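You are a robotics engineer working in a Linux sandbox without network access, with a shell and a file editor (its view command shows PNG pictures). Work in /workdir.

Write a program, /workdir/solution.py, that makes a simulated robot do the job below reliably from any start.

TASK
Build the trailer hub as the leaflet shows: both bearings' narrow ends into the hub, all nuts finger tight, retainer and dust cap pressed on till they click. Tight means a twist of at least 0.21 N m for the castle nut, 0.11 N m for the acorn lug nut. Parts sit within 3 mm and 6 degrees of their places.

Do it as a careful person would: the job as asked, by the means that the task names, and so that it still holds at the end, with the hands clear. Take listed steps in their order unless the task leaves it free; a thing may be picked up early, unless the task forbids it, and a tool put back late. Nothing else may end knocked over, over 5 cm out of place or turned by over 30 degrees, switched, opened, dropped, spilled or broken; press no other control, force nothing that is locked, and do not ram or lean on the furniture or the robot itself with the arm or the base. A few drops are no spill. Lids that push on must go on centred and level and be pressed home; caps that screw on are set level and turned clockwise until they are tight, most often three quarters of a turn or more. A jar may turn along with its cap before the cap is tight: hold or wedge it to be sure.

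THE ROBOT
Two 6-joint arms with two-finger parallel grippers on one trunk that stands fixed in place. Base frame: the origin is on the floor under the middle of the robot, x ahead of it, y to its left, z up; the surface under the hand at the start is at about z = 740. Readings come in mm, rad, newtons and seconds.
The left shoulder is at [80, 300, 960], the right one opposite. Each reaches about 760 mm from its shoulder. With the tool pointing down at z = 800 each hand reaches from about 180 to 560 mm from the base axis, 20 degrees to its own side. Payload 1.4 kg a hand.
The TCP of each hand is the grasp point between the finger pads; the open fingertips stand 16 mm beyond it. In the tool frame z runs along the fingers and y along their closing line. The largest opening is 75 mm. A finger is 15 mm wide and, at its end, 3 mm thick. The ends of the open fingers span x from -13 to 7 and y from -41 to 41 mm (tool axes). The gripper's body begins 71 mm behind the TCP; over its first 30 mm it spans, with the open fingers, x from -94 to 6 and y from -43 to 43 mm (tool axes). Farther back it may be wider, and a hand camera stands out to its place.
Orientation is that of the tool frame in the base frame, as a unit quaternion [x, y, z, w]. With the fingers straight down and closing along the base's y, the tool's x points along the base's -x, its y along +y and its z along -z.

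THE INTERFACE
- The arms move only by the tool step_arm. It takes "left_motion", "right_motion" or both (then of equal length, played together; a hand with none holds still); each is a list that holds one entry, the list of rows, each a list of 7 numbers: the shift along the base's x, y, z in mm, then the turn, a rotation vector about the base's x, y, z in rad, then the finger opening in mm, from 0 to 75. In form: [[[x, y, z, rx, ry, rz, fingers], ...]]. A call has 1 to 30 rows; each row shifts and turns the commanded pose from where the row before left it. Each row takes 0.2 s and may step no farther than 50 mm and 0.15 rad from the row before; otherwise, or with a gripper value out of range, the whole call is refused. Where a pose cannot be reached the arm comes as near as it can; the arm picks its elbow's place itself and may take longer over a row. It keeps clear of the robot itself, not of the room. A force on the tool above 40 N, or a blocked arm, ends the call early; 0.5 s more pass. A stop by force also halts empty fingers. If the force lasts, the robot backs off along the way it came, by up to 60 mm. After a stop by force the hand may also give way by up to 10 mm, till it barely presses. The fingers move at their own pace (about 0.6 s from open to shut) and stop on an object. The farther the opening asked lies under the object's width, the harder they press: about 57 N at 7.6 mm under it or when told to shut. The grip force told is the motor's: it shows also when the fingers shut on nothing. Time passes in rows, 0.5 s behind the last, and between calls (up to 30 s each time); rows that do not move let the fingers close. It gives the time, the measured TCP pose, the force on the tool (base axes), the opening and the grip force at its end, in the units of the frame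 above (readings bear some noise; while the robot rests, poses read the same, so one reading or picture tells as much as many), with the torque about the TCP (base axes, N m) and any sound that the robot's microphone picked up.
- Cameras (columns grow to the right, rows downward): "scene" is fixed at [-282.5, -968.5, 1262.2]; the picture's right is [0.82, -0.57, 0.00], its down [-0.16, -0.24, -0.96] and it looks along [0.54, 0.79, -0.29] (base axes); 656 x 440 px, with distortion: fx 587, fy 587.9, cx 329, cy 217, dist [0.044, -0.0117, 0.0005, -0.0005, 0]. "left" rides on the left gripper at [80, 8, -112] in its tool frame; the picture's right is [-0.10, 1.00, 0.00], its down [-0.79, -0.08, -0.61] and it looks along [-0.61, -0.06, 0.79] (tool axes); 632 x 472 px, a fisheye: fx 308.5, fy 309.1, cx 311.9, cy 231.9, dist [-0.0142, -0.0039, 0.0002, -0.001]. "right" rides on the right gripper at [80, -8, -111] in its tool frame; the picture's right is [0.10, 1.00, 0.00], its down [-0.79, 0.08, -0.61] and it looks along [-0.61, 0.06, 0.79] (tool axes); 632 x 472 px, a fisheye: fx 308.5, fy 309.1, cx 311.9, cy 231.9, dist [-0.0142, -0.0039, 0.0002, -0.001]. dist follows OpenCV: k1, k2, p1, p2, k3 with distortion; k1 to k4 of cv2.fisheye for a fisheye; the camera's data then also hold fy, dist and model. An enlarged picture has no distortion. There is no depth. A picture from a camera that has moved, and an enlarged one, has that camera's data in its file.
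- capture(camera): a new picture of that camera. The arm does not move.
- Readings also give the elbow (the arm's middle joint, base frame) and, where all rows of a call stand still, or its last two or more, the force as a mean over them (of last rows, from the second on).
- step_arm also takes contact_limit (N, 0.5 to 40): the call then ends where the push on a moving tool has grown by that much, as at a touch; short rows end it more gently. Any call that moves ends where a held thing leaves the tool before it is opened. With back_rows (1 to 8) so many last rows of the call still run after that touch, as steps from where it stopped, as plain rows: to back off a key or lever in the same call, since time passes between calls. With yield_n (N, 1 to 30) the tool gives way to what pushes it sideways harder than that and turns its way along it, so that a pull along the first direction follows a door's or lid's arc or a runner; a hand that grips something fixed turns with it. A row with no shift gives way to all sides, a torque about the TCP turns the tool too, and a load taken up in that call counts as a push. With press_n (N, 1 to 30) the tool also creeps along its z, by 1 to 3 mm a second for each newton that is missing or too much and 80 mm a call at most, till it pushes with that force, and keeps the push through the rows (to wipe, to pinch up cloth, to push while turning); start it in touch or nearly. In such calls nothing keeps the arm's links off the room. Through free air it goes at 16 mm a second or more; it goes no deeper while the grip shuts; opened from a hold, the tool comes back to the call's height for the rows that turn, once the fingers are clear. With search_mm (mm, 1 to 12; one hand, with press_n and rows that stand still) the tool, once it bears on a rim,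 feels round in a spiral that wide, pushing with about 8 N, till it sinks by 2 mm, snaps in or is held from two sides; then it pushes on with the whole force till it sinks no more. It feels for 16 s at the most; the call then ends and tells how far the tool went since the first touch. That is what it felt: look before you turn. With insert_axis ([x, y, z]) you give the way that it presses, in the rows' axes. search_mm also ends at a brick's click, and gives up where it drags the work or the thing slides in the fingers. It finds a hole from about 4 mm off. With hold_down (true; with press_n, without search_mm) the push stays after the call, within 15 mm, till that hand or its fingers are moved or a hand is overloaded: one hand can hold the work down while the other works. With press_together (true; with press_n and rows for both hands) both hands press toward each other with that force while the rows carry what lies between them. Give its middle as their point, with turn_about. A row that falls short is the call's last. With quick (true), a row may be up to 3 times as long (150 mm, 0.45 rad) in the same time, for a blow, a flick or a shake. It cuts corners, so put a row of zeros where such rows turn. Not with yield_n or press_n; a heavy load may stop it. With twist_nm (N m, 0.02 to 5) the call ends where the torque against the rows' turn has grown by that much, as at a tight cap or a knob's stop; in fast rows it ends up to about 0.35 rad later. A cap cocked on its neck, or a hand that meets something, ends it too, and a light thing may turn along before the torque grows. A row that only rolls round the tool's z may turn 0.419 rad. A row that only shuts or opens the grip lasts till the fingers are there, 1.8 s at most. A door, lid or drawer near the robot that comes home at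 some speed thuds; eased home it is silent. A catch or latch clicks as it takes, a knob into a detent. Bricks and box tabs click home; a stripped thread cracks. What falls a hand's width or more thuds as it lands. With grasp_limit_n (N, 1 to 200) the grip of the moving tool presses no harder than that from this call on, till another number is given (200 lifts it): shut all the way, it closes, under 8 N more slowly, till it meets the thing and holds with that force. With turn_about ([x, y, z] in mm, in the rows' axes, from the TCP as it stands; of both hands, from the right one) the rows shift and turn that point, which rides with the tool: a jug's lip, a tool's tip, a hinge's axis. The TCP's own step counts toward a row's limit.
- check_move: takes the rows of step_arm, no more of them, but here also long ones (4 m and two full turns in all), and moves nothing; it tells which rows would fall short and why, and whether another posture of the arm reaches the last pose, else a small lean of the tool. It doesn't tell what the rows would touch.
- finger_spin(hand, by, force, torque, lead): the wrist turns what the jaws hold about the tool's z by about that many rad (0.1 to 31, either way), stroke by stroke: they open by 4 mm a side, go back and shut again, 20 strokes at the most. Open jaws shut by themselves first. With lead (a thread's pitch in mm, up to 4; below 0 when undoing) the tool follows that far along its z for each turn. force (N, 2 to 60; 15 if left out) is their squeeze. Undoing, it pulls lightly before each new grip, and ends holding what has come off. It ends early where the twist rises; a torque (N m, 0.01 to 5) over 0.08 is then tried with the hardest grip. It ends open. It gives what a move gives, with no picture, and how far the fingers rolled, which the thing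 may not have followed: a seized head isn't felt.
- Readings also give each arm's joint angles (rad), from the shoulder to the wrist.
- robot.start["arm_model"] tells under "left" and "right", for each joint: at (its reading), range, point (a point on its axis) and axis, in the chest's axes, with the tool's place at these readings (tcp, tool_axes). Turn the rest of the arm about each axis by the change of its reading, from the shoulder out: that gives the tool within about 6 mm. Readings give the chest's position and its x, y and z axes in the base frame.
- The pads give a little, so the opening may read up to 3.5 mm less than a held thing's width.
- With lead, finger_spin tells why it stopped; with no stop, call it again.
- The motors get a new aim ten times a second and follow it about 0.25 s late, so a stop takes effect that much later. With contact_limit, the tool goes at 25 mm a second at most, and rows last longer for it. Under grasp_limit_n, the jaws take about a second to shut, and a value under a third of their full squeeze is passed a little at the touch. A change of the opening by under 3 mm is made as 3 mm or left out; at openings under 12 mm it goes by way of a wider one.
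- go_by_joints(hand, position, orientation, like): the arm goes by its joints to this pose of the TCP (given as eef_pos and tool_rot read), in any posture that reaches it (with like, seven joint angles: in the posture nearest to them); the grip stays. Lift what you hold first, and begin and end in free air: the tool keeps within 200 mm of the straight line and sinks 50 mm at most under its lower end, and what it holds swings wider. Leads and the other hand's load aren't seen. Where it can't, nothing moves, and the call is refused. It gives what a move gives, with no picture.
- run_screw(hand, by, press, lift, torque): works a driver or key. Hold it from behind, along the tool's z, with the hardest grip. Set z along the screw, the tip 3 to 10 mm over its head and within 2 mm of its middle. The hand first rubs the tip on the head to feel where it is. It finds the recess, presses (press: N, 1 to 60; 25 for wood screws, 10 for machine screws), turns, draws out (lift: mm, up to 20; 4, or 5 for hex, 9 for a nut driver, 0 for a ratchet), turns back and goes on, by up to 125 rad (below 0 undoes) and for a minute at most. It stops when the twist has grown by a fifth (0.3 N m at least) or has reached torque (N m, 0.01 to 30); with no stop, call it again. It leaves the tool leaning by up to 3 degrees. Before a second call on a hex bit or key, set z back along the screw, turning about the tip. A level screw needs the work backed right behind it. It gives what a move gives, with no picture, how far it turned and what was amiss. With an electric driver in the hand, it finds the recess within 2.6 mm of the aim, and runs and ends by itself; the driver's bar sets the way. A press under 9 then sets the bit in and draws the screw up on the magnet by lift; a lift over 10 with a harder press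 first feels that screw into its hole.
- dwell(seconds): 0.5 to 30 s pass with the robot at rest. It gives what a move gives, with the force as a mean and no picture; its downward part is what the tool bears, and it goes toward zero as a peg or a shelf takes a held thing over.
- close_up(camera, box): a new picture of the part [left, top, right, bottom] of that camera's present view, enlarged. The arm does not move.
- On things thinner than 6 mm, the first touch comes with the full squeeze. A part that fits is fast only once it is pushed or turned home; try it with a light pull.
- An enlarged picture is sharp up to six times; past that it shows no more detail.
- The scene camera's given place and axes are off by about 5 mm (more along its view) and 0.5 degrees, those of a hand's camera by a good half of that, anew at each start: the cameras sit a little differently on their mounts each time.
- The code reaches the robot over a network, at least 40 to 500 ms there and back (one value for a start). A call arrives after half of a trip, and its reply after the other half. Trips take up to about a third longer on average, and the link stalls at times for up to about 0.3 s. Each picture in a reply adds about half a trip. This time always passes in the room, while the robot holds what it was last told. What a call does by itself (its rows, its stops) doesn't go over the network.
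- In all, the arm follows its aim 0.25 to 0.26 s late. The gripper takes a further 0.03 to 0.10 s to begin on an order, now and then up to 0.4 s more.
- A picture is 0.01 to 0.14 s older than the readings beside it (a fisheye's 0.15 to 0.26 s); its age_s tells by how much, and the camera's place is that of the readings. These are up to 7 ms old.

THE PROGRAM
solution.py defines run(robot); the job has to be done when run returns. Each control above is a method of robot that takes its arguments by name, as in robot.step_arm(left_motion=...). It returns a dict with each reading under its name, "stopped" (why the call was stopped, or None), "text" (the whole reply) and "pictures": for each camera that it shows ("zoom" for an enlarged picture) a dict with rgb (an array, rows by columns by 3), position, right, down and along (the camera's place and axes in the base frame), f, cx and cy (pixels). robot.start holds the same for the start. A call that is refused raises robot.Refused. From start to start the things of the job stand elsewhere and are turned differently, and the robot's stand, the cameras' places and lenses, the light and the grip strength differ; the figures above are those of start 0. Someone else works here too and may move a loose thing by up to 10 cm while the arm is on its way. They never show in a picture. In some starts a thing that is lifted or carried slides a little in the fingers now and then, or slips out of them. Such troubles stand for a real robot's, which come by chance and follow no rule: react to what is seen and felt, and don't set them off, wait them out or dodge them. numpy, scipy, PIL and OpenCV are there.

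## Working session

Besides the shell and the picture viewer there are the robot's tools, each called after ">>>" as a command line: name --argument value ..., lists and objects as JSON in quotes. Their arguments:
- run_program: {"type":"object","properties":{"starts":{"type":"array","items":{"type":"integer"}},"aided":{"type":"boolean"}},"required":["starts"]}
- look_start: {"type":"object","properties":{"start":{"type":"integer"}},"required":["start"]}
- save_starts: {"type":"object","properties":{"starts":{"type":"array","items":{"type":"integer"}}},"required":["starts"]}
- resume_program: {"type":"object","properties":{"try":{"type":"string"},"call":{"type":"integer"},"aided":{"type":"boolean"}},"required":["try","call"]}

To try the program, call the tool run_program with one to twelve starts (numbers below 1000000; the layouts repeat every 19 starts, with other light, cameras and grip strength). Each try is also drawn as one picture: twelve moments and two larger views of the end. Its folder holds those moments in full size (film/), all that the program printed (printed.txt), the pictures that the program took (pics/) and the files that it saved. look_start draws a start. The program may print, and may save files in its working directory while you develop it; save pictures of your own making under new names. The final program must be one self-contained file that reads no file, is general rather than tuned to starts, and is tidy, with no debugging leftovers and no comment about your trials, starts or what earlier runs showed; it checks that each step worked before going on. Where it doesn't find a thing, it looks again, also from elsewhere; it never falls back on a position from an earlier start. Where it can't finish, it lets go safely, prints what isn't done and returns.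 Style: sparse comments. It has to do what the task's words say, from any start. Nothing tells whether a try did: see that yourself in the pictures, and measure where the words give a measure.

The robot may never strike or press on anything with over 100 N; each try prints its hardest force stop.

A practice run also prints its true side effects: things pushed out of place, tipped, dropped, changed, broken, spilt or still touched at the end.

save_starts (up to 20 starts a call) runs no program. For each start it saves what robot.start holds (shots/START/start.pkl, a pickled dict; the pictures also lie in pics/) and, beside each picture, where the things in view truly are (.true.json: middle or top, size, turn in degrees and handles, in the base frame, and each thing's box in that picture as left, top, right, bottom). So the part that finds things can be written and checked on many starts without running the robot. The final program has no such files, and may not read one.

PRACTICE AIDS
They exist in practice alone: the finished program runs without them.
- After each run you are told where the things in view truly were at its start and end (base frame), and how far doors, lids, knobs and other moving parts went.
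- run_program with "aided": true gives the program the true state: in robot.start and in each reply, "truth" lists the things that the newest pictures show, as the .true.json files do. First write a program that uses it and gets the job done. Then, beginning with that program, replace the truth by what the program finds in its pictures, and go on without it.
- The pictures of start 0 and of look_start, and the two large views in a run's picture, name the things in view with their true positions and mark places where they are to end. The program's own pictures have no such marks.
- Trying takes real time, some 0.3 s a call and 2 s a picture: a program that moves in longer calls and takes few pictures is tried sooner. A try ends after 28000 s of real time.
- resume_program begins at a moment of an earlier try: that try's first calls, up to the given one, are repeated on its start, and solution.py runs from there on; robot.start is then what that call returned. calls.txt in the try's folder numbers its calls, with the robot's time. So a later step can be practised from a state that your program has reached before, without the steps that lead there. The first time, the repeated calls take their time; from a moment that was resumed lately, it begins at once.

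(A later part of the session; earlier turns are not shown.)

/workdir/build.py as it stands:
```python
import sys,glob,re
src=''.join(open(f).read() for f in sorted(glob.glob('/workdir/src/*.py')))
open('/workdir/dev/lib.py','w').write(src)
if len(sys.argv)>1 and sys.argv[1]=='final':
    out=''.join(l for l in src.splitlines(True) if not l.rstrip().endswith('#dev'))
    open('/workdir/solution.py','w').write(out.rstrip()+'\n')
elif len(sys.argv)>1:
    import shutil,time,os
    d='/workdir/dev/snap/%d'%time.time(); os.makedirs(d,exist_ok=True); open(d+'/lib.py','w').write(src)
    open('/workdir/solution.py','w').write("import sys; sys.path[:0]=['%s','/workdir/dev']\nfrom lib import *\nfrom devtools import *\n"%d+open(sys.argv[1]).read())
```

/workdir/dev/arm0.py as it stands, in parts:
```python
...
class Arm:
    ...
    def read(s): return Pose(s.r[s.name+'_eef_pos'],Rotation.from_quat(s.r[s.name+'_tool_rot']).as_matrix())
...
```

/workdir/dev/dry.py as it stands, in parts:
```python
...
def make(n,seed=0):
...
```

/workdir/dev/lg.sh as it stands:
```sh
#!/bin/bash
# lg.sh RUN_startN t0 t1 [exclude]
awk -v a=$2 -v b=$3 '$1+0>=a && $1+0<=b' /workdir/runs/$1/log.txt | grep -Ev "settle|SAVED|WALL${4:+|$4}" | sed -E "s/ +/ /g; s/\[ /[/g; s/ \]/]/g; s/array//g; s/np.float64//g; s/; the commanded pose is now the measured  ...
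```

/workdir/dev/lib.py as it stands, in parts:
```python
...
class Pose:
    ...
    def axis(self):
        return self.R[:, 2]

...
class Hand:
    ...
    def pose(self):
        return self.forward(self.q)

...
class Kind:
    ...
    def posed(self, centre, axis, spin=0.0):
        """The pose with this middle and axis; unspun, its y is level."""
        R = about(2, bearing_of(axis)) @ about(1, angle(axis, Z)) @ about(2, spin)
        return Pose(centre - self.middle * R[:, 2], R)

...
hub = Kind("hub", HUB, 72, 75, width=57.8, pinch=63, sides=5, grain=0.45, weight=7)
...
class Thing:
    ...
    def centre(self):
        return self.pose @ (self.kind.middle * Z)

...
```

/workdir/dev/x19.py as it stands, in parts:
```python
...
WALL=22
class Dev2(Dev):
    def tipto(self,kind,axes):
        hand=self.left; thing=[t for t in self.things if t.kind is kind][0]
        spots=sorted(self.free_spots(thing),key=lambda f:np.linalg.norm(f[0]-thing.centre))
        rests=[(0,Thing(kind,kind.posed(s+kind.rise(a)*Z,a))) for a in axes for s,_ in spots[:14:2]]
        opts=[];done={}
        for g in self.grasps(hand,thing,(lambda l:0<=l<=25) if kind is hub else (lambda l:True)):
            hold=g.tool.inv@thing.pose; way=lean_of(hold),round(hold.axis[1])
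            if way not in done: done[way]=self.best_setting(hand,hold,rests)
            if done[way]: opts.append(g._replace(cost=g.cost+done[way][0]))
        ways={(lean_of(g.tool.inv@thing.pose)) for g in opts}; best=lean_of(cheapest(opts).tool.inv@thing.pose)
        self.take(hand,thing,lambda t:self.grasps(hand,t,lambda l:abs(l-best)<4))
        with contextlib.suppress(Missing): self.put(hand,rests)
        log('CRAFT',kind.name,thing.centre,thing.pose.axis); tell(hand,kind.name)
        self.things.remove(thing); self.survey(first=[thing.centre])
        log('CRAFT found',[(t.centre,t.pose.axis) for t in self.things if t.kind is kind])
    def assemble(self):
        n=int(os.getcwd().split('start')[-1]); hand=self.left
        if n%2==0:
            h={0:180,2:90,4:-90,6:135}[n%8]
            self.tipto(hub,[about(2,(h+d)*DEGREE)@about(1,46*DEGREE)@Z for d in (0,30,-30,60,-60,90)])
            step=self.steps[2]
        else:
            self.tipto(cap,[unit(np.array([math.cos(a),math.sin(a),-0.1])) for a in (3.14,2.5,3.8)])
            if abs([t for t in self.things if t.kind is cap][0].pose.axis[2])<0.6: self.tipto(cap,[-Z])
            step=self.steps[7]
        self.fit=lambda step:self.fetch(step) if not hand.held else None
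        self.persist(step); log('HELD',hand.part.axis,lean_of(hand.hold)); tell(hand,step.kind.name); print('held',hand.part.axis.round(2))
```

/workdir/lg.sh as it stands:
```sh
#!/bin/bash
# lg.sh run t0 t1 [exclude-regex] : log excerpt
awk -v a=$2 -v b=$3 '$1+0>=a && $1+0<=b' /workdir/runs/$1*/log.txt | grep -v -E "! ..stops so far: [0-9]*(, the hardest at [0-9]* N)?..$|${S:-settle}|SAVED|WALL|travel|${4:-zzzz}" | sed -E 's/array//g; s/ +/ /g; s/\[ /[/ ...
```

>>> run_program --starts '[0,2,4,6,1,3,5,7]' --aided true

```text
start 0: the program ran to its end; ended at 680 s after 394 calls; force stops 0; side effects: wj spindle washer is still touched; picture: runs/060_start0/film.png
truly, at the start (base frame, mm): hub grease seal middle [276.0, -129.0, 745.0], turned -108.0 degrees; tapered hub bearing middle [454.0, -177.0, 757.0], turned -34.0 degrees; alloy wheel hub middle [389.0, 363.0, 777.0], turned 4.0 degrees; tapered hub bearing middle [350.0, -230.0, 757.0], turned -90.0 degrees; spindle washer middle [435.0, -240.0, 759.0], turned -90.0 degrees; castle nut middle [515.0, 171.0, 754.0], turned -21.0 degrees; nut retainer middle [519.0, 88.0, 754.0], turned 88.0 degrees; hub dust cap middle [280.0, 187.0, 758.0], turned -99.0 degrees; acorn lug nut middle [585.0, -192.0, 750.0], turned -145.0 degrees; acorn lug nut middle [582.0, -135.0, 750.0], turned 133.0 degrees; acorn lug nut middle [406.0, -10.0, 752.0], turned 123.0 degrees; acorn lug nut middle [369.0, -117.0, 760.0], turned 5.0 degrees; acorn lug nut middle [488.0, -303.0, 750.0], turned 100.0 degrees; hub parts board middle [425.0, -155.0, 749.0], turned -90.0 degrees; leaflet middle [753.0, 110.0, 873.0], turned -104.0 degrees
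truly, at the end (base frame, mm): hub grease seal middle [450.0, 100.0, 801.0], turned 88.0 degrees; tapered hub bearing middle [450.0, 100.0, 814.0], turned -19.0 degrees; alloy wheel hub middle [450.0, 101.0, 834.0], turned -4.0 degrees; tapered hub bearing middle [450.0, 100.0, 864.0], turned -45.0 degrees; spindle washer middle [449.0, 102.0, 903.0], turned -44.0 degrees; castle nut middle [483.0, 259.0, 748.0], turned 0.0 degrees; hub dust cap middle [280.0, 187.0, 758.0], turned -99.0 degrees; acorn lug nut middle [585.0, -192.0, 750.0], turned -145.0 degrees; acorn lug nut middle [582.0, -135.0, 750.0], turned 133.0 degrees; acorn lug nut middle [406.0, -9.0, 752.0], turned 123.0 degrees; acorn lug nut middle [369.0, -117.0, 760.0], turned 5.0 degrees; acorn lug nut middle [488.0, -303.0, 750.0], turned 100.0 degrees; leaflet middle [753.0, 110.0, 873.0], turned -104.0 degrees; hub parts board middle [425.0, -155.0, 749.0], turned -90.0 degrees
299 s, grease seal: cannot make out the grease seal
399 s, hub: cannot find the retainer
END Abort('wall') 4 troubles 2 min 22

start 2: the program ran to its end; ended at 705 s after 385 calls; force stops 0; side effects: none; picture: runs/060_start2/film.png
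truly, at the start (base frame, mm): hub grease seal middle [244.0, 370.0, 745.0], turned -85.0 degrees; tapered hub bearing middle [337.0, -32.0, 757.0], turned -138.0 degrees; alloy wheel hub middle [392.0, 498.0, 777.0], turned 173.0 degrees; tapered hub bearing middle [266.0, -113.0, 757.0], turned -94.0 degrees; spindle washer middle [350.0, -130.0, 759.0], turned -94.0 degrees; castle nut middle [294.0, 305.0, 748.0], turned 57.0 degrees; nut retainer middle [568.0, -88.0, 747.0], turned 147.0 degrees; hub dust cap middle [252.0, 497.0, 758.0], turned 118.0 degrees; acorn lug nut middle [307.0, 225.0, 750.0], turned 170.0 degrees; acorn lug nut middle [437.0, -206.0, 750.0], turned 149.0 degrees; acorn lug nut middle [486.0, -3.0, 750.0], turned -9.0 degrees; acorn lug nut middle [235.0, 125.0, 750.0], turned -42.0 degrees; acorn lug nut middle [533.0, 172.0, 750.0], turned 120.0 degrees; hub parts board middle [347.0, -44.0, 749.0], turned -94.0 degrees; leaflet middle [707.0, 279.0, 873.0], turned -93.0 degrees
truly, at the end (base frame, mm): hub grease seal middle [400.0, 250.0, 801.0], turned 150.0 degrees; tapered hub bearing middle [400.0, 250.0, 814.0], turned -98.0 degrees; alloy wheel hub middle [399.0, 250.0, 834.0], turned 155.0 degrees; tapered hub bearing middle [400.0, 250.0, 864.0], turned -43.0 degrees; spindle washer middle [400.0, 250.0, 872.0], turned -39.0 degrees; castle nut middle [400.0, 250.0, 882.0], turned -28.0 degrees; nut retainer middle [568.0, -88.0, 747.0], turned 147.0 degrees; hub dust cap middle [252.0, 497.0, 758.0], turned 118.0 degrees; acorn lug nut middle [293.0, 41.0, 760.0], turned -147.0 degrees; acorn lug nut middle [437.0, -206.0, 750.0], turned 149.0 degrees; acorn lug nut middle [486.0, -3.0, 750.0], turned -9.0 degrees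; acorn lug nut middle [235.0, 125.0, 750.0], turned -42.0 degrees; acorn lug nut middle [533.0, 172.0, 750.0], turned 120.0 degrees; hub parts board middle [347.0, -44.0, 749.0], turned -94.0 degrees; leaflet middle [707.0, 279.0, 873.0], turned -93.0 degrees
END Abort('wall') 6 troubles 0 min 22

start 4: the program ran to its end; ended at 834 s after 475 calls; force stops 0; side effects: wj lug is still touched; picture: runs/060_start4/film.png
truly, at the start (base frame, mm): hub grease seal middle [492.0, 410.0, 745.0], turned -16.0 degrees; tapered hub bearing middle [665.0, 105.0, 747.0], turned -19.0 degrees; alloy wheel hub middle [343.0, 332.0, 777.0], turned 146.0 degrees; tapered hub bearing middle [400.0, -30.0, 757.0], turned -90.0 degrees; spindle washer middle [485.0, -40.0, 759.0], turned -90.0 degrees; castle nut middle [620.0, 225.0, 748.0], turned -116.0 degrees; nut retainer middle [591.0, 394.0, 747.0], turned -9.0 degrees; hub dust cap middle [368.0, 572.0, 758.0], turned -128.0 degrees; acorn lug nut middle [375.0, 193.0, 750.0], turned 120.0 degrees; acorn lug nut middle [332.0, -52.0, 750.0], turned -107.0 degrees; acorn lug nut middle [634.0, 327.0, 750.0], turned -163.0 degrees; acorn lug nut middle [646.0, -22.0, 750.0], turned -101.0 degrees; acorn lug nut middle [506.0, 92.0, 760.0], turned 5.0 degrees; hub parts board middle [475.0, 45.0, 749.0], turned -90.0 degrees; copper head gasket middle [380.0, -695.0, 755.0], turned -90.0 degrees; gasket rest middle [380.0, -695.0, 747.0], turned -90.0 degrees
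truly, at the end (base frame, mm): hub grease seal middle [500.0, 300.0, 801.0], turned -37.0 degrees; tapered hub bearing middle [500.0, 300.0, 814.0], turned 19.0 degrees; alloy wheel hub middle [343.0, 332.0, 777.0], turned 146.0 degrees; tapered hub bearing middle [400.0, -30.0, 757.0], turned -90.0 degrees; spindle washer middle [485.0, -40.0, 759.0], turned -90.0 degrees; castle nut middle [620.0, 225.0, 748.0], turned -116.0 degrees; nut retainer middle [591.0, 394.0, 747.0], turned -9.0 degrees; hub dust cap middle [368.0, 572.0, 758.0], turned -128.0 degrees; acorn lug nut middle [375.0, 193.0, 750.0], turned 120.0 degrees; acorn lug nut middle [332.0, -52.0, 750.0], turned -107.0 degrees; acorn lug nut middle [400.0, 477.0, 761.0], turned 94.0 degrees; acorn lug nut middle [646.0, -22.0, 750.0], turned -101.0 degrees; acorn lug nut middle [506.0, 92.0, 760.0], turned 5.0 degrees; leaflet middle [801.0, 399.0, 873.0], turned -91.0 degrees; hub parts board middle [475.0, 45.0, 749.0], turned -90.0 degrees
278 s, grease seal: cannot make out the grease seal
413 s, grease seal: the grease seal sits askew
430 s, grease seal: stopped in row 11 (left hand): the held thing left the tool
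621 s, grease seal: the grease seal sits askew
END Abort('wall') 2 troubles 4 min 22

start 6: the program ran to its end; ended at 743 s after 416 calls; force stops 0; side effects: wj castle nut is still touched; picture: runs/060_start6/film.png
truly, at the start (base frame, mm): hub grease seal middle [565.0, -181.0, 750.0], turned -1.0 degrees; tapered hub bearing middle [425.0, -31.0, 757.0], turned 97.0 degrees; alloy wheel hub middle [516.0, 407.0, 777.0], turned -84.0 degrees; tapered hub bearing middle [368.0, -85.0, 757.0], turned -104.0 degrees; spindle washer middle [448.0, -116.0, 759.0], turned -104.0 degrees; castle nut middle [309.0, 294.0, 748.0], turned 5.0 degrees; nut retainer middle [563.0, 272.0, 747.0], turned -95.0 degrees; hub dust cap middle [295.0, 384.0, 758.0], turned -32.0 degrees; acorn lug nut middle [380.0, 323.0, 755.0], turned -99.0 degrees; acorn lug nut middle [276.0, -135.0, 750.0], turned 104.0 degrees; acorn lug nut middle [574.0, -44.0, 759.0], turned -126.0 degrees; acorn lug nut middle [579.0, 209.0, 750.0], turned 30.0 degrees; acorn lug nut middle [572.0, 103.0, 750.0], turned -111.0 degrees; hub parts board middle [459.0, -31.0, 749.0], turned -104.0 degrees; leaflet middle [766.0, 227.0, 873.0], turned -95.0 degrees
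truly, at the end (base frame, mm): hub grease seal middle [450.0, 250.0, 801.0], turned 33.0 degrees; tapered hub bearing middle [450.0, 250.0, 814.0], turned 135.0 degrees; alloy wheel hub middle [451.0, 249.0, 834.0], turned -61.0 degrees; tapered hub bearing middle [450.0, 250.0, 864.0], turned -71.0 degrees; spindle washer middle [450.0, 250.0, 872.0], turned -78.0 degrees; castle nut middle [450.0, 250.0, 882.0], turned -16.0 degrees; nut retainer middle [398.0, 474.0, 747.0], turned -57.0 degrees; acorn lug nut middle [380.0, 323.0, 755.0], turned -99.0 degrees; acorn lug nut middle [276.0, -135.0, 750.0], turned 104.0 degrees; acorn lug nut middle [574.0, -44.0, 759.0], turned -126.0 degrees; acorn lug nut middle [579.0, 209.0, 750.0], turned 30.0 degrees; acorn lug nut middle [572.0, 103.0, 750.0], turned -111.0 degrees; leaflet middle [766.0, 227.0, 873.0], turned -95.0 degrees; hub parts board middle [459.0, -31.0, 749.0], turned -104.0 degrees
267 s, grease seal: cannot find the grease seal
END Abort('wall') 5 troubles 1 min 22

start 1: the program ran to its end; ended at 744 s after 386 calls; force stops 0; side effects: wj hub is still touched; picture: runs/060_start1/film.png
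truly, at the start (base frame, mm): hub grease seal middle [620.0, -264.0, 751.0], turned -6.0 degrees; tapered hub bearing middle [619.0, 162.0, 747.0], turned -76.0 degrees; alloy wheel hub middle [520.0, 395.0, 777.0], turned 10.0 degrees; tapered hub bearing middle [428.0, -222.0, 757.0], turned -80.0 degrees; spindle washer middle [514.0, -218.0, 759.0], turned -80.0 degrees; castle nut middle [396.0, 245.0, 748.0], turned -160.0 degrees; nut retainer middle [336.0, 168.0, 747.0], turned -77.0 degrees; hub dust cap middle [359.0, 431.0, 758.0], turned -142.0 degrees; acorn lug nut middle [609.0, 16.0, 750.0], turned -82.0 degrees; acorn lug nut middle [299.0, -101.0, 750.0], turned -171.0 degrees; acorn lug nut middle [428.0, 178.0, 750.0], turned 2.0 degrees; acorn lug nut middle [335.0, 65.0, 750.0], turned 42.0 degrees; acorn lug nut middle [649.0, -147.0, 750.0], turned 145.0 degrees; hub parts board middle [490.0, -136.0, 749.0], turned -80.0 degrees; leaflet middle [787.0, 252.0, 873.0], turned -89.0 degrees
truly, at the end (base frame, mm): hub grease seal middle [500.0, 150.0, 801.0], turned -56.0 degrees; tapered hub bearing middle [500.0, 150.0, 814.0], turned -21.0 degrees; alloy wheel hub middle [502.0, 150.0, 834.0], turned -4.0 degrees; tapered hub bearing middle [500.0, 150.0, 864.0], turned 44.0 degrees; spindle washer middle [514.0, -217.0, 759.0], turned -80.0 degrees; castle nut middle [396.0, 245.0, 748.0], turned -160.0 degrees; nut retainer middle [336.0, 168.0, 747.0], turned -77.0 degrees; hub dust cap middle [359.0, 431.0, 758.0], turned -142.0 degrees; acorn lug nut middle [609.0, 16.0, 750.0], turned -82.0 degrees; acorn lug nut middle [299.0, -101.0, 750.0], turned -171.0 degrees; acorn lug nut middle [398.0, 34.0, 757.0], turned -180.0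 degrees; acorn lug nut middle [335.0, 65.0, 750.0], turned 42.0 degrees; acorn lug nut middle [649.0, -147.0, 750.0], turned 145.0 degrees; leaflet middle [787.0, 252.0, 873.0], turned -89.0 degrees; hub parts board middle [490.0, -135.0, 749.0], turned -80.0 degrees
377 s, inner bearing: stopped in row 6 (left hand): the held thing left the tool
644 s, outer bearing: held badly
681 s, outer bearing: held badly
END Abort('wall') 3 troubles 3 min 22

start 3: the program ran to its end; ended at 678 s after 365 calls; force stops 0; side effects: wj castle nut is still touched; picture: runs/060_start3/film.png
truly, at the start (base frame, mm): hub grease seal middle [435.0, 46.0, 750.0], turned 56.0 degrees; tapered hub bearing middle [257.0, -10.0, 747.0], turned 52.0 degrees; alloy wheel hub middle [422.0, 322.0, 777.0], turned -149.0 degrees; tapered hub bearing middle [350.0, -180.0, 757.0], turned -90.0 degrees; spindle washer middle [435.0, -190.0, 759.0], turned -90.0 degrees; castle nut middle [581.0, 291.0, 748.0], turned 150.0 degrees; nut retainer middle [448.0, -31.0, 757.0], turned 55.0 degrees; hub dust cap middle [274.0, 166.0, 758.0], turned -120.0 degrees; acorn lug nut middle [381.0, -257.0, 750.0], turned -35.0 degrees; acorn lug nut middle [334.0, 67.0, 750.0], turned -28.0 degrees; acorn lug nut middle [273.0, -129.0, 750.0], turned 35.0 degrees; acorn lug nut middle [528.0, -64.0, 760.0], turned 125.0 degrees; acorn lug nut middle [589.0, -211.0, 750.0], turned 61.0 degrees; hub parts board middle [425.0, -105.0, 749.0], turned -90.0 degrees; leaflet middle [756.0, 216.0, 873.0], turned -89.0 degrees
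truly, at the end (base frame, mm): hub grease seal middle [450.0, 150.0, 801.0], turned 38.0 degrees; tapered hub bearing middle [450.0, 150.0, 814.0], turned 103.0 degrees; alloy wheel hub middle [449.0, 151.0, 834.0], turned 142.0 degrees; tapered hub bearing middle [450.0, 150.0, 864.0], turned -44.0 degrees; spindle washer middle [450.0, 149.0, 872.0], turned -83.0 degrees; castle nut middle [450.0, 150.0, 882.0], turned 180.0 degrees; nut retainer middle [447.0, -30.0, 757.0], turned 55.0 degrees; hub dust cap middle [274.0, 166.0, 758.0], turned -120.0 degrees; acorn lug nut middle [381.0, -257.0, 750.0], turned -35.0 degrees; acorn lug nut middle [334.0, 67.0, 750.0], turned -28.0 degrees; acorn lug nut middle [273.0, -129.0, 750.0], turned 35.0 degrees; acorn lug nut middle [527.0, -63.0, 760.0], turned 125.0 degrees; acorn lug nut middle [589.0, -211.0, 750.0], turned 61.0 degrees; hub parts board middle [424.0, -104.0, 749.0], turned -89.0 degrees; leaflet middle [756.0, 216.0, 873.0], turned -89.0 degrees
END Abort('wall') 5 troubles 0 min 22

start 5: the program ran to its end; ended at 741 s after 374 calls; force stops 0; side effects: none; picture: runs/060_start5/film.png
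truly, at the start (base frame, mm): hub grease seal middle [341.0, 168.0, 751.0], turned 106.0 degrees; tapered hub bearing middle [492.0, 128.0, 757.0], turned -120.0 degrees; alloy wheel hub middle [508.0, 450.0, 777.0], turned -47.0 degrees; tapered hub bearing middle [411.0, -26.0, 757.0], turned -83.0 degrees; spindle washer middle [497.0, -26.0, 759.0], turned -83.0 degrees; castle nut middle [357.0, 320.0, 748.0], turned 40.0 degrees; nut retainer middle [550.0, 38.0, 757.0], turned -175.0 degrees; hub dust cap middle [319.0, 423.0, 758.0], turned -110.0 degrees; acorn lug nut middle [415.0, 290.0, 750.0], turned -164.0 degrees; acorn lug nut middle [596.0, -118.0, 750.0], turned 65.0 degrees; acorn lug nut middle [640.0, 297.0, 750.0], turned 176.0 degrees; acorn lug nut middle [542.0, -127.0, 750.0], turned 72.0 degrees; acorn lug nut middle [289.0, 24.0, 750.0], turned 118.0 degrees; hub parts board middle [477.0, 57.0, 749.0], turned -83.0 degrees; leaflet middle [812.0, 326.0, 873.0], turned -95.0 degrees; copper head gasket middle [380.0, -695.0, 755.0], turned -90.0 degrees
truly, at the end (base frame, mm): hub grease seal middle [500.0, 300.0, 801.0], turned -116.0 degrees; alloy wheel hub middle [501.0, 301.0, 834.0], turned 18.0 degrees; tapered hub bearing middle [500.0, 300.0, 864.0], turned -34.0 degrees; spindle washer middle [499.0, 300.0, 872.0], turned -41.0 degrees; castle nut middle [500.0, 300.0, 888.0], turned 39.0 degrees; nut retainer middle [550.0, 38.0, 757.0], turned -175.0 degrees; hub dust cap middle [319.0, 423.0, 758.0], turned -110.0 degrees; acorn lug nut middle [388.0, 215.0, 750.0], turned 179.0 degrees; acorn lug nut middle [596.0, -118.0, 750.0], turned 65.0 degrees; acorn lug nut middle [445.0, 108.0, 760.0], turned -119.0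 degrees; acorn lug nut middle [542.0, -127.0, 750.0], turned 72.0 degrees; acorn lug nut middle [289.0, 24.0, 750.0], turned 118.0 degrees; hub parts board middle [477.0, 57.0, 749.0], turned -83.0 degrees; leaflet middle [812.0, 326.0, 873.0], turned -95.0 degrees
420 s, hub: stopped in row 6 (left hand): the held thing left the tool
447 s, hub: cannot find the lug nut
END Abort('wall') 5 troubles 2 min 22

start 7: the program ran to its end; ended at 699 s after 399 calls; force stops 0; side effects: wj castle nut is still touched; picture: runs/060_start7/film.png
truly, at the start (base frame, mm): hub grease seal middle [328.0, -123.0, 745.0], turned 7.0 degrees; tapered hub bearing middle [449.0, 101.0, 747.0], turned -31.0 degrees; alloy wheel hub middle [543.0, 440.0, 777.0], turned 35.0 degrees; tapered hub bearing middle [400.0, -130.0, 757.0], turned -90.0 degrees; spindle washer middle [485.0, -140.0, 759.0], turned -90.0 degrees; castle nut middle [317.0, 200.0, 748.0], turned -179.0 degrees; nut retainer middle [427.0, 219.0, 753.0], turned -138.0 degrees; hub dust cap middle [365.0, 492.0, 758.0], turned 164.0 degrees; acorn lug nut middle [601.0, 236.0, 750.0], turned -97.0 degrees; acorn lug nut middle [445.0, -44.0, 760.0], turned 170.0 degrees; acorn lug nut middle [515.0, 86.0, 750.0], turned 90.0 degrees; acorn lug nut middle [388.0, 154.0, 750.0], turned -117.0 degrees; acorn lug nut middle [481.0, -246.0, 750.0], turned 158.0 degrees; hub parts board middle [475.0, -55.0, 749.0], turned -90.0 degrees; leaflet middle [791.0, 115.0, 873.0], turned -100.0 degrees
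truly, at the end (base frame, mm): alloy wheel hub middle [501.0, 201.0, 834.0], turned 10.0 degrees; tapered hub bearing middle [500.0, 200.0, 864.0], turned -57.0 degrees; spindle washer middle [499.0, 201.0, 872.0], turned -25.0 degrees; castle nut middle [497.0, 202.0, 895.0], turned 170.0 degrees; nut retainer middle [418.0, 365.0, 747.0], turned -141.0 degrees; hub dust cap middle [365.0, 492.0, 758.0], turned 164.0 degrees; acorn lug nut middle [487.0, 19.0, 760.0], turned -91.0 degrees; acorn lug nut middle [445.0, -44.0, 760.0], turned 169.0 degrees; acorn lug nut middle [418.0, 45.0, 760.0], turned -35.0 degrees; acorn lug nut middle [388.0, 154.0, 750.0], turned -117.0 degrees; acorn lug nut middle [481.0, -246.0, 750.0], turned 158.0 degrees; hub parts board middle [475.0, -55.0, 749.0], turned -90.0 degrees; leaflet middle [791.0, 115.0, 873.0], turned -100.0 degrees
END Abort('wall') 5 troubles 0 min 22
```

```bash
cd /workdir; echo "Dev=Dev2" >> dev/x19.py; W=175 dev/lg.sh 060_start1 590 745 "travel|close in|sink" | head -40
```

```text
 592.1 see outer bearing (([-1.66, -0.67, 0.23]), 0.4) 0.72
 594.7 see outer bearing (([0.81, -1.48, -0.23]), 0.1) 0.72
 599.0 gripping, miss [0.46 -0.13 0.1]
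 602.6 lifted outer bearing w 41.80 51.90
 602.6 feel outer bearing [0.59 0.55 -0.78] [-0.05 0.37 0.] 0.73 w 41.80
 615.8 see outer bearing (([0.51, -0.57, -0.21]), 0.3) 0.73
 615.8 put outer bearing [403.39 -73.21 757.42] [0. -0. 1.]
 629.4 see outer bearing (([-0.69, -2.71, 2.09]), 0.8) 0.78
 631.6 see outer bearing (([-0.4 , 1.77, 0.09]), 0.6) 0.76
 640.2 gripping, miss [0.3 1.14 -0.93]
 643.9 lifted outer bearing w 41.10 51.80
 643.9 feel outer bearing [-1.44 -1.02 -2.01] [0.65 -0.1 -0.17] 0.82 w 41.10
 643.9 TROUBLE outer bearing 0 Trouble('held badly') ['fit', 'put_on', 'bring_on']
 649.0 feel outer bearing [-0.03 -0.01 -0.07] [0.11 -0.04 -0.03] 0.81 w 41.10
 664.4 see outer bearing (([0.27, -0.15, -0.79]), 0.6) 0.75
 664.4 put outer bearing [444.81 -45.25 757.52] [-0. 0.01 1.]
 667.9 see outer bearing (([1.77, 1.34, 2.55]), 0.6) 0.76
 670.2 see outer bearing (([-1.12, 0.94, -1.29]), 0.4) 0.78
 677.6 gripping, miss [-2.68 0.4 0.09]
 681.2 lifted outer bearing w 41.40 51.80
 681.2 feel outer bearing [-3.23 -0.62 -1.67] [0.89 -0.47 -0.22] 0.82 w 41.40
 681.2 TROUBLE outer bearing 1 Trouble('held badly') ['fit', 'put_on', 'bring_on']
 686.2 feel outer bearing [-0.03 0.01 -0.04] [0.01 -0.04 -0.] 0.79 w 41.40
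 701.5 see outer bearing (([0.85, 0.48, -0.09]), 0.8) 0.74
 701.5 put outer bearing [400.31 -69.95 757.58] [0. 0.01 1.]
 705.2 see outer bearing (([0.6 , 1.19, 1.52]), 1.1) 0.72
 707.5 see outer bearing (([-1.28, -0.91, 0.18]), 0.7) 0.73
 714.5 gripping, miss [0.86 -0.13 0.94]
 718.0 lifted outer bearing w 41.80 51.90
 718.0 feel outer bearing [-1.71 -0.57 -1.71] [0.18 -0.54 -0.05] 0.80 w 41.80
 722.9 feel outer bearing [-0.18 -0.05 0.37] [-0.07 -0.13 0.02] 0.72 w 41.80
 722.9 hub [0.14 2.32 1.67] tilt 0.18 spun 0.24 0.85
 722.9 align [-1. -0.1 2.38] 0.31
 722.9 cmp outer bearing rel [-0.58 -0.75 164.98] true [499.0, 150.0, 905.0] tilt 180 hub [([501.0, 150.0, 834.0], -4.0)] toolx [-0.91 0.34 -0.23]
 727.5 feel outer bearing [0.12 0.01 -0.19] [-0.08 0.08 0.02] 0.71 w 41.80
 727.5 hub [-0.53 1.88 0.7] tilt 0.12 spun -0.08 0.86
 727.5 align [0.43 0.89 -0.81] 0.62
 727.5 cmp outer bearing rel [1.02 0.34 161.79] true [501.0, 151.0, 901.0] tilt 180 hub [([501.0, 150.0, 834.0], -4.0)] toolx [-0.91 0.33 -0.23]
 730.7 feel outer bearing [0.13 0.02 -0.22] [0.13 -0.11 -0.03] 0.68 w 41.80
 730.7 hub [-0.57 1.46 0.63] tilt 0.14 spun -0.07 0.83
```

```bash
cd /workdir; W=165 dev/lg.sh 060_start4 240 640 "travel|close in|truth|fix|see |gripping|stand" | head -70
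```

```text
 244.6 feel grease seal [0. 0.05 -0.02] [-0.13 -0.05 -0.03] 0.69 w 34.30
 244.6 align [3.25 -2.07 -0.26] 0.40
 244.6 cmp grease seal rel [5.29 -2.1 159.84] true [504.0, 299.0, 893.0] tilt 1 hub [([343.0, 332.0, 777.0], 146.0)] toolx [0.16 -0.95 0.26]
 250.1 feel grease seal [-0.02 -0.07 0.05] [0.31 -0. 0.08] 0.69 w 34.30
 250.1 align [1.71 -1.11 -0.78] 0.22
 250.1 cmp grease seal rel [3.18 -1.44 159.31] true [502.0, 300.0, 893.0] tilt 2 hub [([343.0, 332.0, 777.0], 146.0)] toolx [0.17 -0.95 0.25]
 252.2 sink [-0.69 1.52 138.34] [-1.3 -0.5 1.3]
 253.8 sink [-0.67 -0.7 122.23] [0.7 1.2 1.3]
 255.3 sink [-0.42 0.16 108.25] [0.4 0.4 1.1]
 256.9 sink [-0.09 0.17 92.49] [0.7 0.2 2.]
 258.5 sink [0.18 0.6 77.68] [-0.5 -0.2 1.3]
 259.6 sink [-0.51 0.44 73.31] [-0.2 -0.4 1.4]
 260.6 feel grease seal [0.67 -2.09 -1.24] [4.94 -3.38 1.3] 0.38 w 34.10
 260.6 align [2.75 -1.93 4.68] 5.54
 260.6 cmp grease seal rel [4.16 -2.26 80.26] true [501.0, 300.0, 806.0] tilt 14 hub [([343.0, 332.0, 777.0], 146.0)] toolx [0.18 -0.95 0.25]
 266.4 feel grease seal [-0.41 2.2 -0.46] [-1.75 -4.52 -0.97] 0.38 w 34.10
 266.4 align [1.34 -1.46 1.68] 4.60
 266.4 cmp grease seal rel [3.58 -1.82 77.26] true [501.0, 300.0, 806.0] tilt 13 hub [([343.0, 332.0, 777.0], 146.0)] toolx [0.2 -0.93 0.31]
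 272.0 feel grease seal [1.68 0.72 -3.87] [-0.21 0.01 -0.09] 0.41 w 34.10
 272.0 align [0.49 -2.32 3.29] 0.70
 272.0 cmp grease seal rel [2.34 -2.42 78.89] true [501.0, 299.0, 806.0] tilt 12 hub [([343.0, 332.0, 777.0], 146.0)] toolx [0.19 -0.91 0.38]
 277.6 TROUBLE grease seal 0 Trouble('cannot make out the grease seal') ['fit', 'put_on', 'bring_on', 'enter', 'align', 'feel']
 292.4 inspect grease seal height 63.55 seat 57.40 [-0.2 -0.03 63.15] tilt 11.88 0.84
 295.6 inspect grease seal height 63.75 seat 57.40 [0.24 -0.42 62.47] tilt 11.95 0.79
 295.6 inspect grease seal height 63.77 seat 57.40 [0.16 -0.39 62.57] tilt 11.93 0.79
 298.3 inspect grease seal height 63.72 seat 57.40 [0.27 -0.46 62.39] tilt 11.96 0.80
 327.8 push 10 [1.61 1.33 2.6] [-1.4 0.1 12.] 0
 329.4 push 18 [0.87 3.66 -0.26] [1.6 0.5 21.5] 0
 337.7 inspect grease seal height 62.31 seat 57.40 [-0.14 0.05 62.97] tilt 11.76 0.80
 340.9 inspect grease seal height 62.92 seat 57.40 [0.35 -0.31 62.46] tilt 12.35 0.77
 369.4 push 10 [1.08 2.73 3.] [0.3 0.8 12.8] 0
 370.9 push 18 [0.86 3.97 0.95] [-0.7 0.9 21.7] 0
 379.2 inspect grease seal height 62.18 seat 57.40 [0.06 -0. 62.73] tilt 11.62 0.78
 382.5 inspect grease seal height 62.74 seat 57.40 [0.38 -0.36 62.3] tilt 12.15 0.78
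 399.7 push 10 [1.06 2.33 2.5] [2.8 1.7 13.5] 0
 401.2 push 18 [0.45 2.89 0.49] [0.7 1.4 21.4] 0
 409.5 inspect grease seal height 62.14 seat 57.40 [-0.13 0.05 62.92] tilt 11.55 0.80
 412.7 inspect grease seal height 61.96 seat 57.40 [-0.86 0.48 62.99] tilt 8.20 0.61
 412.7 TROUBLE grease seal 1 Trouble('the grease seal sits askew') ['fit', 'judge']
 430.1 ! ['stopped in row 11 (left hand): the held thing left the tool']
 430.1 TROUBLE grease seal 2 Trouble('stopped in row 11 (left hand): the held thing left the tool') ['fit', 'put_on', 'fetch', 'take', 'pick_up', 'withdraw', 'line',
 444.1 inspect grease seal height 63.54 seat 57.40 [-0.41 0.11 63.51] tilt 13.34 0.83
 447.5 inspect grease seal height 64.50 seat 57.40 [0.79 -1.28 62.41] tilt 10.84 0.62
 447.5 inspect grease seal height 65.28 seat 57.40 [-0.01 -0.25 64.46] tilt 10.92 0.64
 450.1 inspect grease seal height 64.61 seat 57.40 [0.64 -1.34 62.63] tilt 10.60 0.61
 493.9 push 10 [2.69 -0.53 1.95] [1.3 0.3 11.4] 0
 495.5 push 18 [2.35 -0.27 -0.31] [1.2 0.6 20.6] 0
 508.4 inspect grease seal height 62.92 seat 57.40 [-0.23 0.09 63.11] tilt 12.42 0.80
 512.0 inspect grease seal height 63.28 seat 57.40 [0.04 -0.18 62.57] tilt 12.49 0.79
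 551.9 push 10 [3.39 3.69 4.02] [2.1 1.4 15.6] 0
 553.5 push 18 [1.43 3.83 0.89] [0.6 1.8 21.2] 0
 567.1 inspect grease seal height 62.98 seat 57.40 [-0.14 0.14 63.21] tilt 12.73 0.80
 570.6 inspect grease seal height 63.38 seat 57.40 [0.4 -0.41 62.36] tilt 12.64 0.79
 603.6 push 10 [-0.35 0.32 6.5] [0.4 1.8 13.1] 0
 605.2 push 18 [-1.36 1.66 3.41] [-0.3 0.6 22.] 0
 617.3 inspect grease seal height 62.98 seat 57.40 [-0.2 0.11 63.08] tilt 12.58 0.81
 620.6 inspect grease seal height 63.40 seat 57.40 [0.17 -0.27 62.49] tilt 12.70 0.79
 620.6 TROUBLE grease seal 3 Trouble('the grease seal sits askew') ['fit', 'judge']
 638.0 lifted grease seal w 34.30 1.60
 638.0 feel grease seal [-2.46 -2.74 4.25] [0.63 -0.7 0.17] 0.77 w 34.30
```

```bash
cd /workdir; python3 build.py dev/x19.py; tail -3 solution.py; sed -n 1,200p dev/dry.py | head -70
```

```text
        self.fit=lambda step:self.fetch(step) if not hand.held else None
        self.persist(step); log('HELD',hand.part.axis,lean_of(hand.hold)); tell(hand,step.kind.name); print('held',hand.part.axis.round(2))
Dev=Dev2
import sys,os,time,pickle,types,traceback; sys.path.insert(0,'/workdir/dev')
import lib,devtools,aid,fake
from lib import *
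os.makedirs('/tmp/dry',exist_ok=True); os.chdir('/tmp/dry')
TRUTH=pickle.load(open('/workdir/dev/truth.pkl','rb')); hub.weight=0
def send(h,aims,**o):
    B=h.B; qs=[]
    for a in aims:
        f=friction(h.side,h.read); h.read=np.clip(h.read,a+SAG-f,a+SAG+f); qs.append(h.q)
    h.aim=np.array(aims[-1]); B.t+=.2*len(aims)+.7; h.reply=dict(h.reply)
    h.reply[h.name+'_gripper_width']=max(h.opening,B.nut.kind.width-.6) if B.nut else h.opening if h.opening not in (0,34) else (h.held or B.aimed).kind.width
    skip=[t for t in B.things if np.linalg.norm(t.pose@(t.kind.pinch*Z)-h.pose@PINCH)<(14 if t.kind is not hub else 30)]
    if len(qs)>2 and h.opening>0:
        r=B.room(h,np.array(qs),h.width,skip,laden=False).min()
        if r<-3.6: B.bumps.append((round(float(r)),B.step,[f.name for f in traceback.extract_stack()][-5:-2]))
Hand.send=send; Hand.anchor=lambda h:None; Hand.call=lambda h,*a,**k:None
Hand.look=lambda h,*s: (setattr(h.B,'pics',h.B.pics+1),types.SimpleNamespace(pose=h.eye))[1]
Hand.push=lambda h,f,p: setattr(h,'clicks',h.clicks+1)
class Dry(Job):
    nut=aimed=None; step=None
    def survey(s,first=()):
        if not s.nudged: raise Trouble('survey asked')
        t,s.nudged=s.nudged,None; t.pose=t.pose.shifted(first[0]-t.centre); s.things.append(t); s.notes.append('NUDGE')
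    def nudge(s,t): s.nudged=t; super().nudge(t)
    nudged=None
    def calibrate(s,h): pass
    def see(s,hand,thing,reach,picture=None,others=()): s.pics+=1; s.aimed=thing; return thing.pose
    def feel(s,*a): pass
    def grasped(s,h,k): return True
    def sight(s,hand,step,picture): return s.base(step)
    def inspect(s,step,highest,least=0): return Pose(s.base(step)@(step.seat*Z),s.started.pose.R)
    def touch_down(s,hand,point,most,step=4):
        if hand.held: hand.line(hand.pose.shifted(-8*Z))
    def restage(s,t,w,b): super().restage(t,w,b); s.notes.append(("BOLD:" if b else "re:")+t.kind.name[:3])
    def bring_on(s,step): s.notes.append('%s%+d'%(step.kind.name[:3].upper(),lean_of(s.left.hold))); super().bring_on(step)
    def stroke(s,hand,step,arc):
        super().stroke(hand,step,arc); s.turned+=arc; return s.turned>4
    def tighten(s,hand,step): super().tighten(hand,step); return True
    def screw(s,step,nut):
        s.nut,s.turned=nut,0; w=s.wrench(step); s.notes.append('w%d/%d'%(w.gape-step.kind.width+.1,w.span/DEGREE+.1)); super().screw(step,nut); s.nut=None
    def fit(s,step): s.step=step.kind.name; s.turned=0; super().fit(step)
    def recover(s,step,t):
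        s.notes.append('!!'+str(t))
        if s.setbacks>2: raise SystemError
        super().recover(step,t)
def make(n,seed=0):
    B=Dry(fake.Fake(n)); B.random=np.random.default_rng(seed); B.t=B.pics=0; B.notes=[]; B.bumps=[]; devtools.D.clock=lambda:B.t
    for h in B.hands: h.B=B
    B.stand=Thing(stand,Pose([*aid.STANDS[n],TABLE])); B.mat=GRID[...,0]>235; B.unknown=[solid([860,200,0],0,1000,(100,240))]; rnd=np.random.default_rng(seed)
    for t in TRUTH[n]:
        k=aid.kind_of(t); c=np.array(t['centre'],float)
        if 'board' in t['name']: B.board=Thing(board,Pose([*c[:2],TABLE],about(2,t['yaw']*DEGREE)))
        elif 'leaflet' in t['name']:
            R=about(2,((t['yaw']+45)%90-45)*DEGREE); x,y,_=R.T@c; x-=min(t['size'][:2])/2+5
            B.unknown=[solid(R@[x+100+14*j,y,TABLE],0,40*j+40,(100-14*j,240),bearing_of(R[:,0])) for j in range(7)]
        elif k:
            tilt=t['tilt'] if k is not outer else 180-t['tilt']
            B.things.append(Thing(k,k.posed(c,about(2,(t['yaw']+(90 if k is lug else 0))*DEGREE+np.pi*seed)@about(1,tilt*DEGREE)@Z,np.pi/6 if k is lug else rnd.uniform(0,6))))
    for t in B.things:
        if .1<angle(t.pose.axis,Z)<1 and t.kind is not lug:
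            ups=[a for a in np.arange(36)*10*DEGREE if B.ground(t.centre+about(2,a)@X*t.kind.radius)>TABLE]
            if ups: t.pose=t.kind.posed(t.centre,about(2,bearing_of(-sum(about(2,a)@X for a in ups)))@about(1,angle(t.pose.axis,Z))@Z)
    for h in B.hands: h.read=inverse(h.side,Pose([380,300*h.side,1000],DOWN))
    return B
if __name__=='__main__':
  seed=int(sys.argv[1])
  for n in map(int,sys.argv[2:]):
    os.makedirs('/tmp/dry/%d'%n,exist_ok=True); os.chdir('/tmp/dry/%d'%n); open('log.txt','w'); B=make(n,seed); t0=time.process_time()
    try: B.assemble(); B.leave(); res='OK'
    except Exception as e: res='FAIL '+repr(e); log(traceback.format_exc())
```

```bash
cd /workdir/dev; cat > t_craft.py <<'E'
import dry,devtools
from dry import *
from devtools import log,tell
src=open('/workdir/dev/x19.py').read().split('\n',2)[2].replace('class Dev2(Dev)','class Dev2(dry.Dry)').replace("int(os.getcwd().split('start')[-1])",'self.n').replace('Dev=Dev2','')
exec(src)
def survey(s,first=()):
    t=s.last; 
    if s.shoved: t.pose=hub.posed(np.array([*first[0][:2],777.5]),Z); s.shoved=False; s.notes.append('tipup')
    s.things.append(t); s.notes.append('%s@%s ax%s'%(t.kind.name,t.centre.round(),t.pose.axis.round(1)))
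Dev2.survey=survey; Dev2.shoved=False
put=Dev2.put
def p(s,h,r): s.last=h.held; put(s,h,r)
Dev2.put=p
sh=Dev2.shove
def shv(s,h,t,*a): s.shoved=True; s.last=t; sh(s,h,t,*a)
Dev2.shove=shv
dry.Dry0=dry.Dry; dry.Dry=Dev2
for n in map(int,sys.argv[1:]):
    B=make(n); B.n=n
    try: B.assemble(); r='OK'
    except BaseException as e: r=repr(e)+str([f.name for f in traceback.extract_tb(e.__traceback__)])
    print(n,r,B.notes,B.bumps[:3])
E
sed -i 's/^Dev2.survey=/for h in (): pass\nDev2.survey=/' t_craft.py; (python3 t_craft.py 0 2 4 6 2>&1 | cut -c1-420 &  python3 t_craft.py 1 3 5 7 2>&1 | cut -c1-420; wait)
```

```text
held [ 0. -0.  1.]
0 OK ['hub@[424. 368. 787.] ax[-0.7  0.   0.7]', 'tipup', 'hub@[460. 368. 778.] ax[0. 0. 1.]'] [(-38, None, ['let_go', 'withdraw', 'line'])]
held [ 0. -0.  1.]
2 OK ['hub@[402. 500. 787.] ax[-0.4  0.6  0.7]', 'tipup', 'hub@[420. 469. 778.] ax[0. 0. 1.]'] [(-37, None, ['let_go', 'withdraw', 'line'])]
held [-0. -0.  1.]
4 OK ['hub@[336. 434. 787.] ax[-0.  -0.7  0.7]', 'tipup', 'hub@[336. 470. 778.] ax[0. 0. 1.]'] [(-37, None, ['let_go', 'withdraw', 'line'])]
held [ 0. -0.  1.]
6 OK ['hub@[534. 478. 787.] ax[-0.5  0.5  0.7]', 'tipup', 'hub@[559. 452. 778.] ax[0. 0. 1.]'] [(-37, None, ['let_go', 'withdraw', 'line'])]
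1 Trouble('no free grasp')['<module>', 'assemble', 'tipto', 'cheapest'] ['dust cap@[380. 434. 766.] ax[-1.   0.  -0.1]'] []
3 Trouble('no free grasp')['<module>', 'assemble', 'tipto', 'cheapest'] ['dust cap@[358. -28. 776.] ax[-0.8  0.6 -0.1]'] []
held [ 0.16 -0.98 -0.1 ]
5 OK ['dust cap@[336. 412. 766.] ax[-0.8  0.6 -0.1]', 'dust cap@[358. 412. 758.] ax[-0. -0. -1.]', 're:dus'] []
7 Trouble('no free grasp')['<module>', 'assemble', 'tipto', 'cheapest'] ['dust cap@[380. 500. 766.] ax[-1.   0.  -0.1]'] []
```

```bash
cd /workdir/dev; sed -i 's/for a in (3.14,2.5,3.8)/for a in (0.9,-0.9,1.4,-1.4,2.2)/' x19.py; (python3 t_craft.py 1 3 2>&1 | cut -c1-420 &  python3 t_craft.py 5 7 2>&1 | cut -c1-420; wait)
```

```text
held [-0.16 -0.98 -0.1 ]
1 OK ['dust cap@[336. 412. 766.] ax[ 0.6 -0.8 -0.1]', 'dust cap@[336. 434. 758.] ax[-0.  0. -1.]', 're:dus'] []
held [ 0.13  0.99 -0.1 ]
3 OK ['dust cap@[358. -28. 776.] ax[ 0.6  0.8 -0.1]', 'dust cap@[358. -94. 768.] ax[-0.  0. -1.]', 're:dus'] []
held [ 0.13 -0.99 -0.1 ]
5 OK ['dust cap@[291. 412. 766.] ax[ 0.6 -0.8 -0.1]', 'dust cap@[314. 434. 758.] ax[-0. -0. -1.]', 're:dus'] []
held [-0.59  0.8  -0.1 ]
7 OK ['dust cap@[336. 456. 766.] ax[ 0.6 -0.8 -0.1]', 'dust cap@[358. 456. 758.] ax[-0.  0. -1.]', 're:dus'] []
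```

```bash
cd /workdir; sed -i 's/^WALL=22/WALL=18/' dev/x19.py; python3 build.py dev/x19.py
```

```text
(no output)
```

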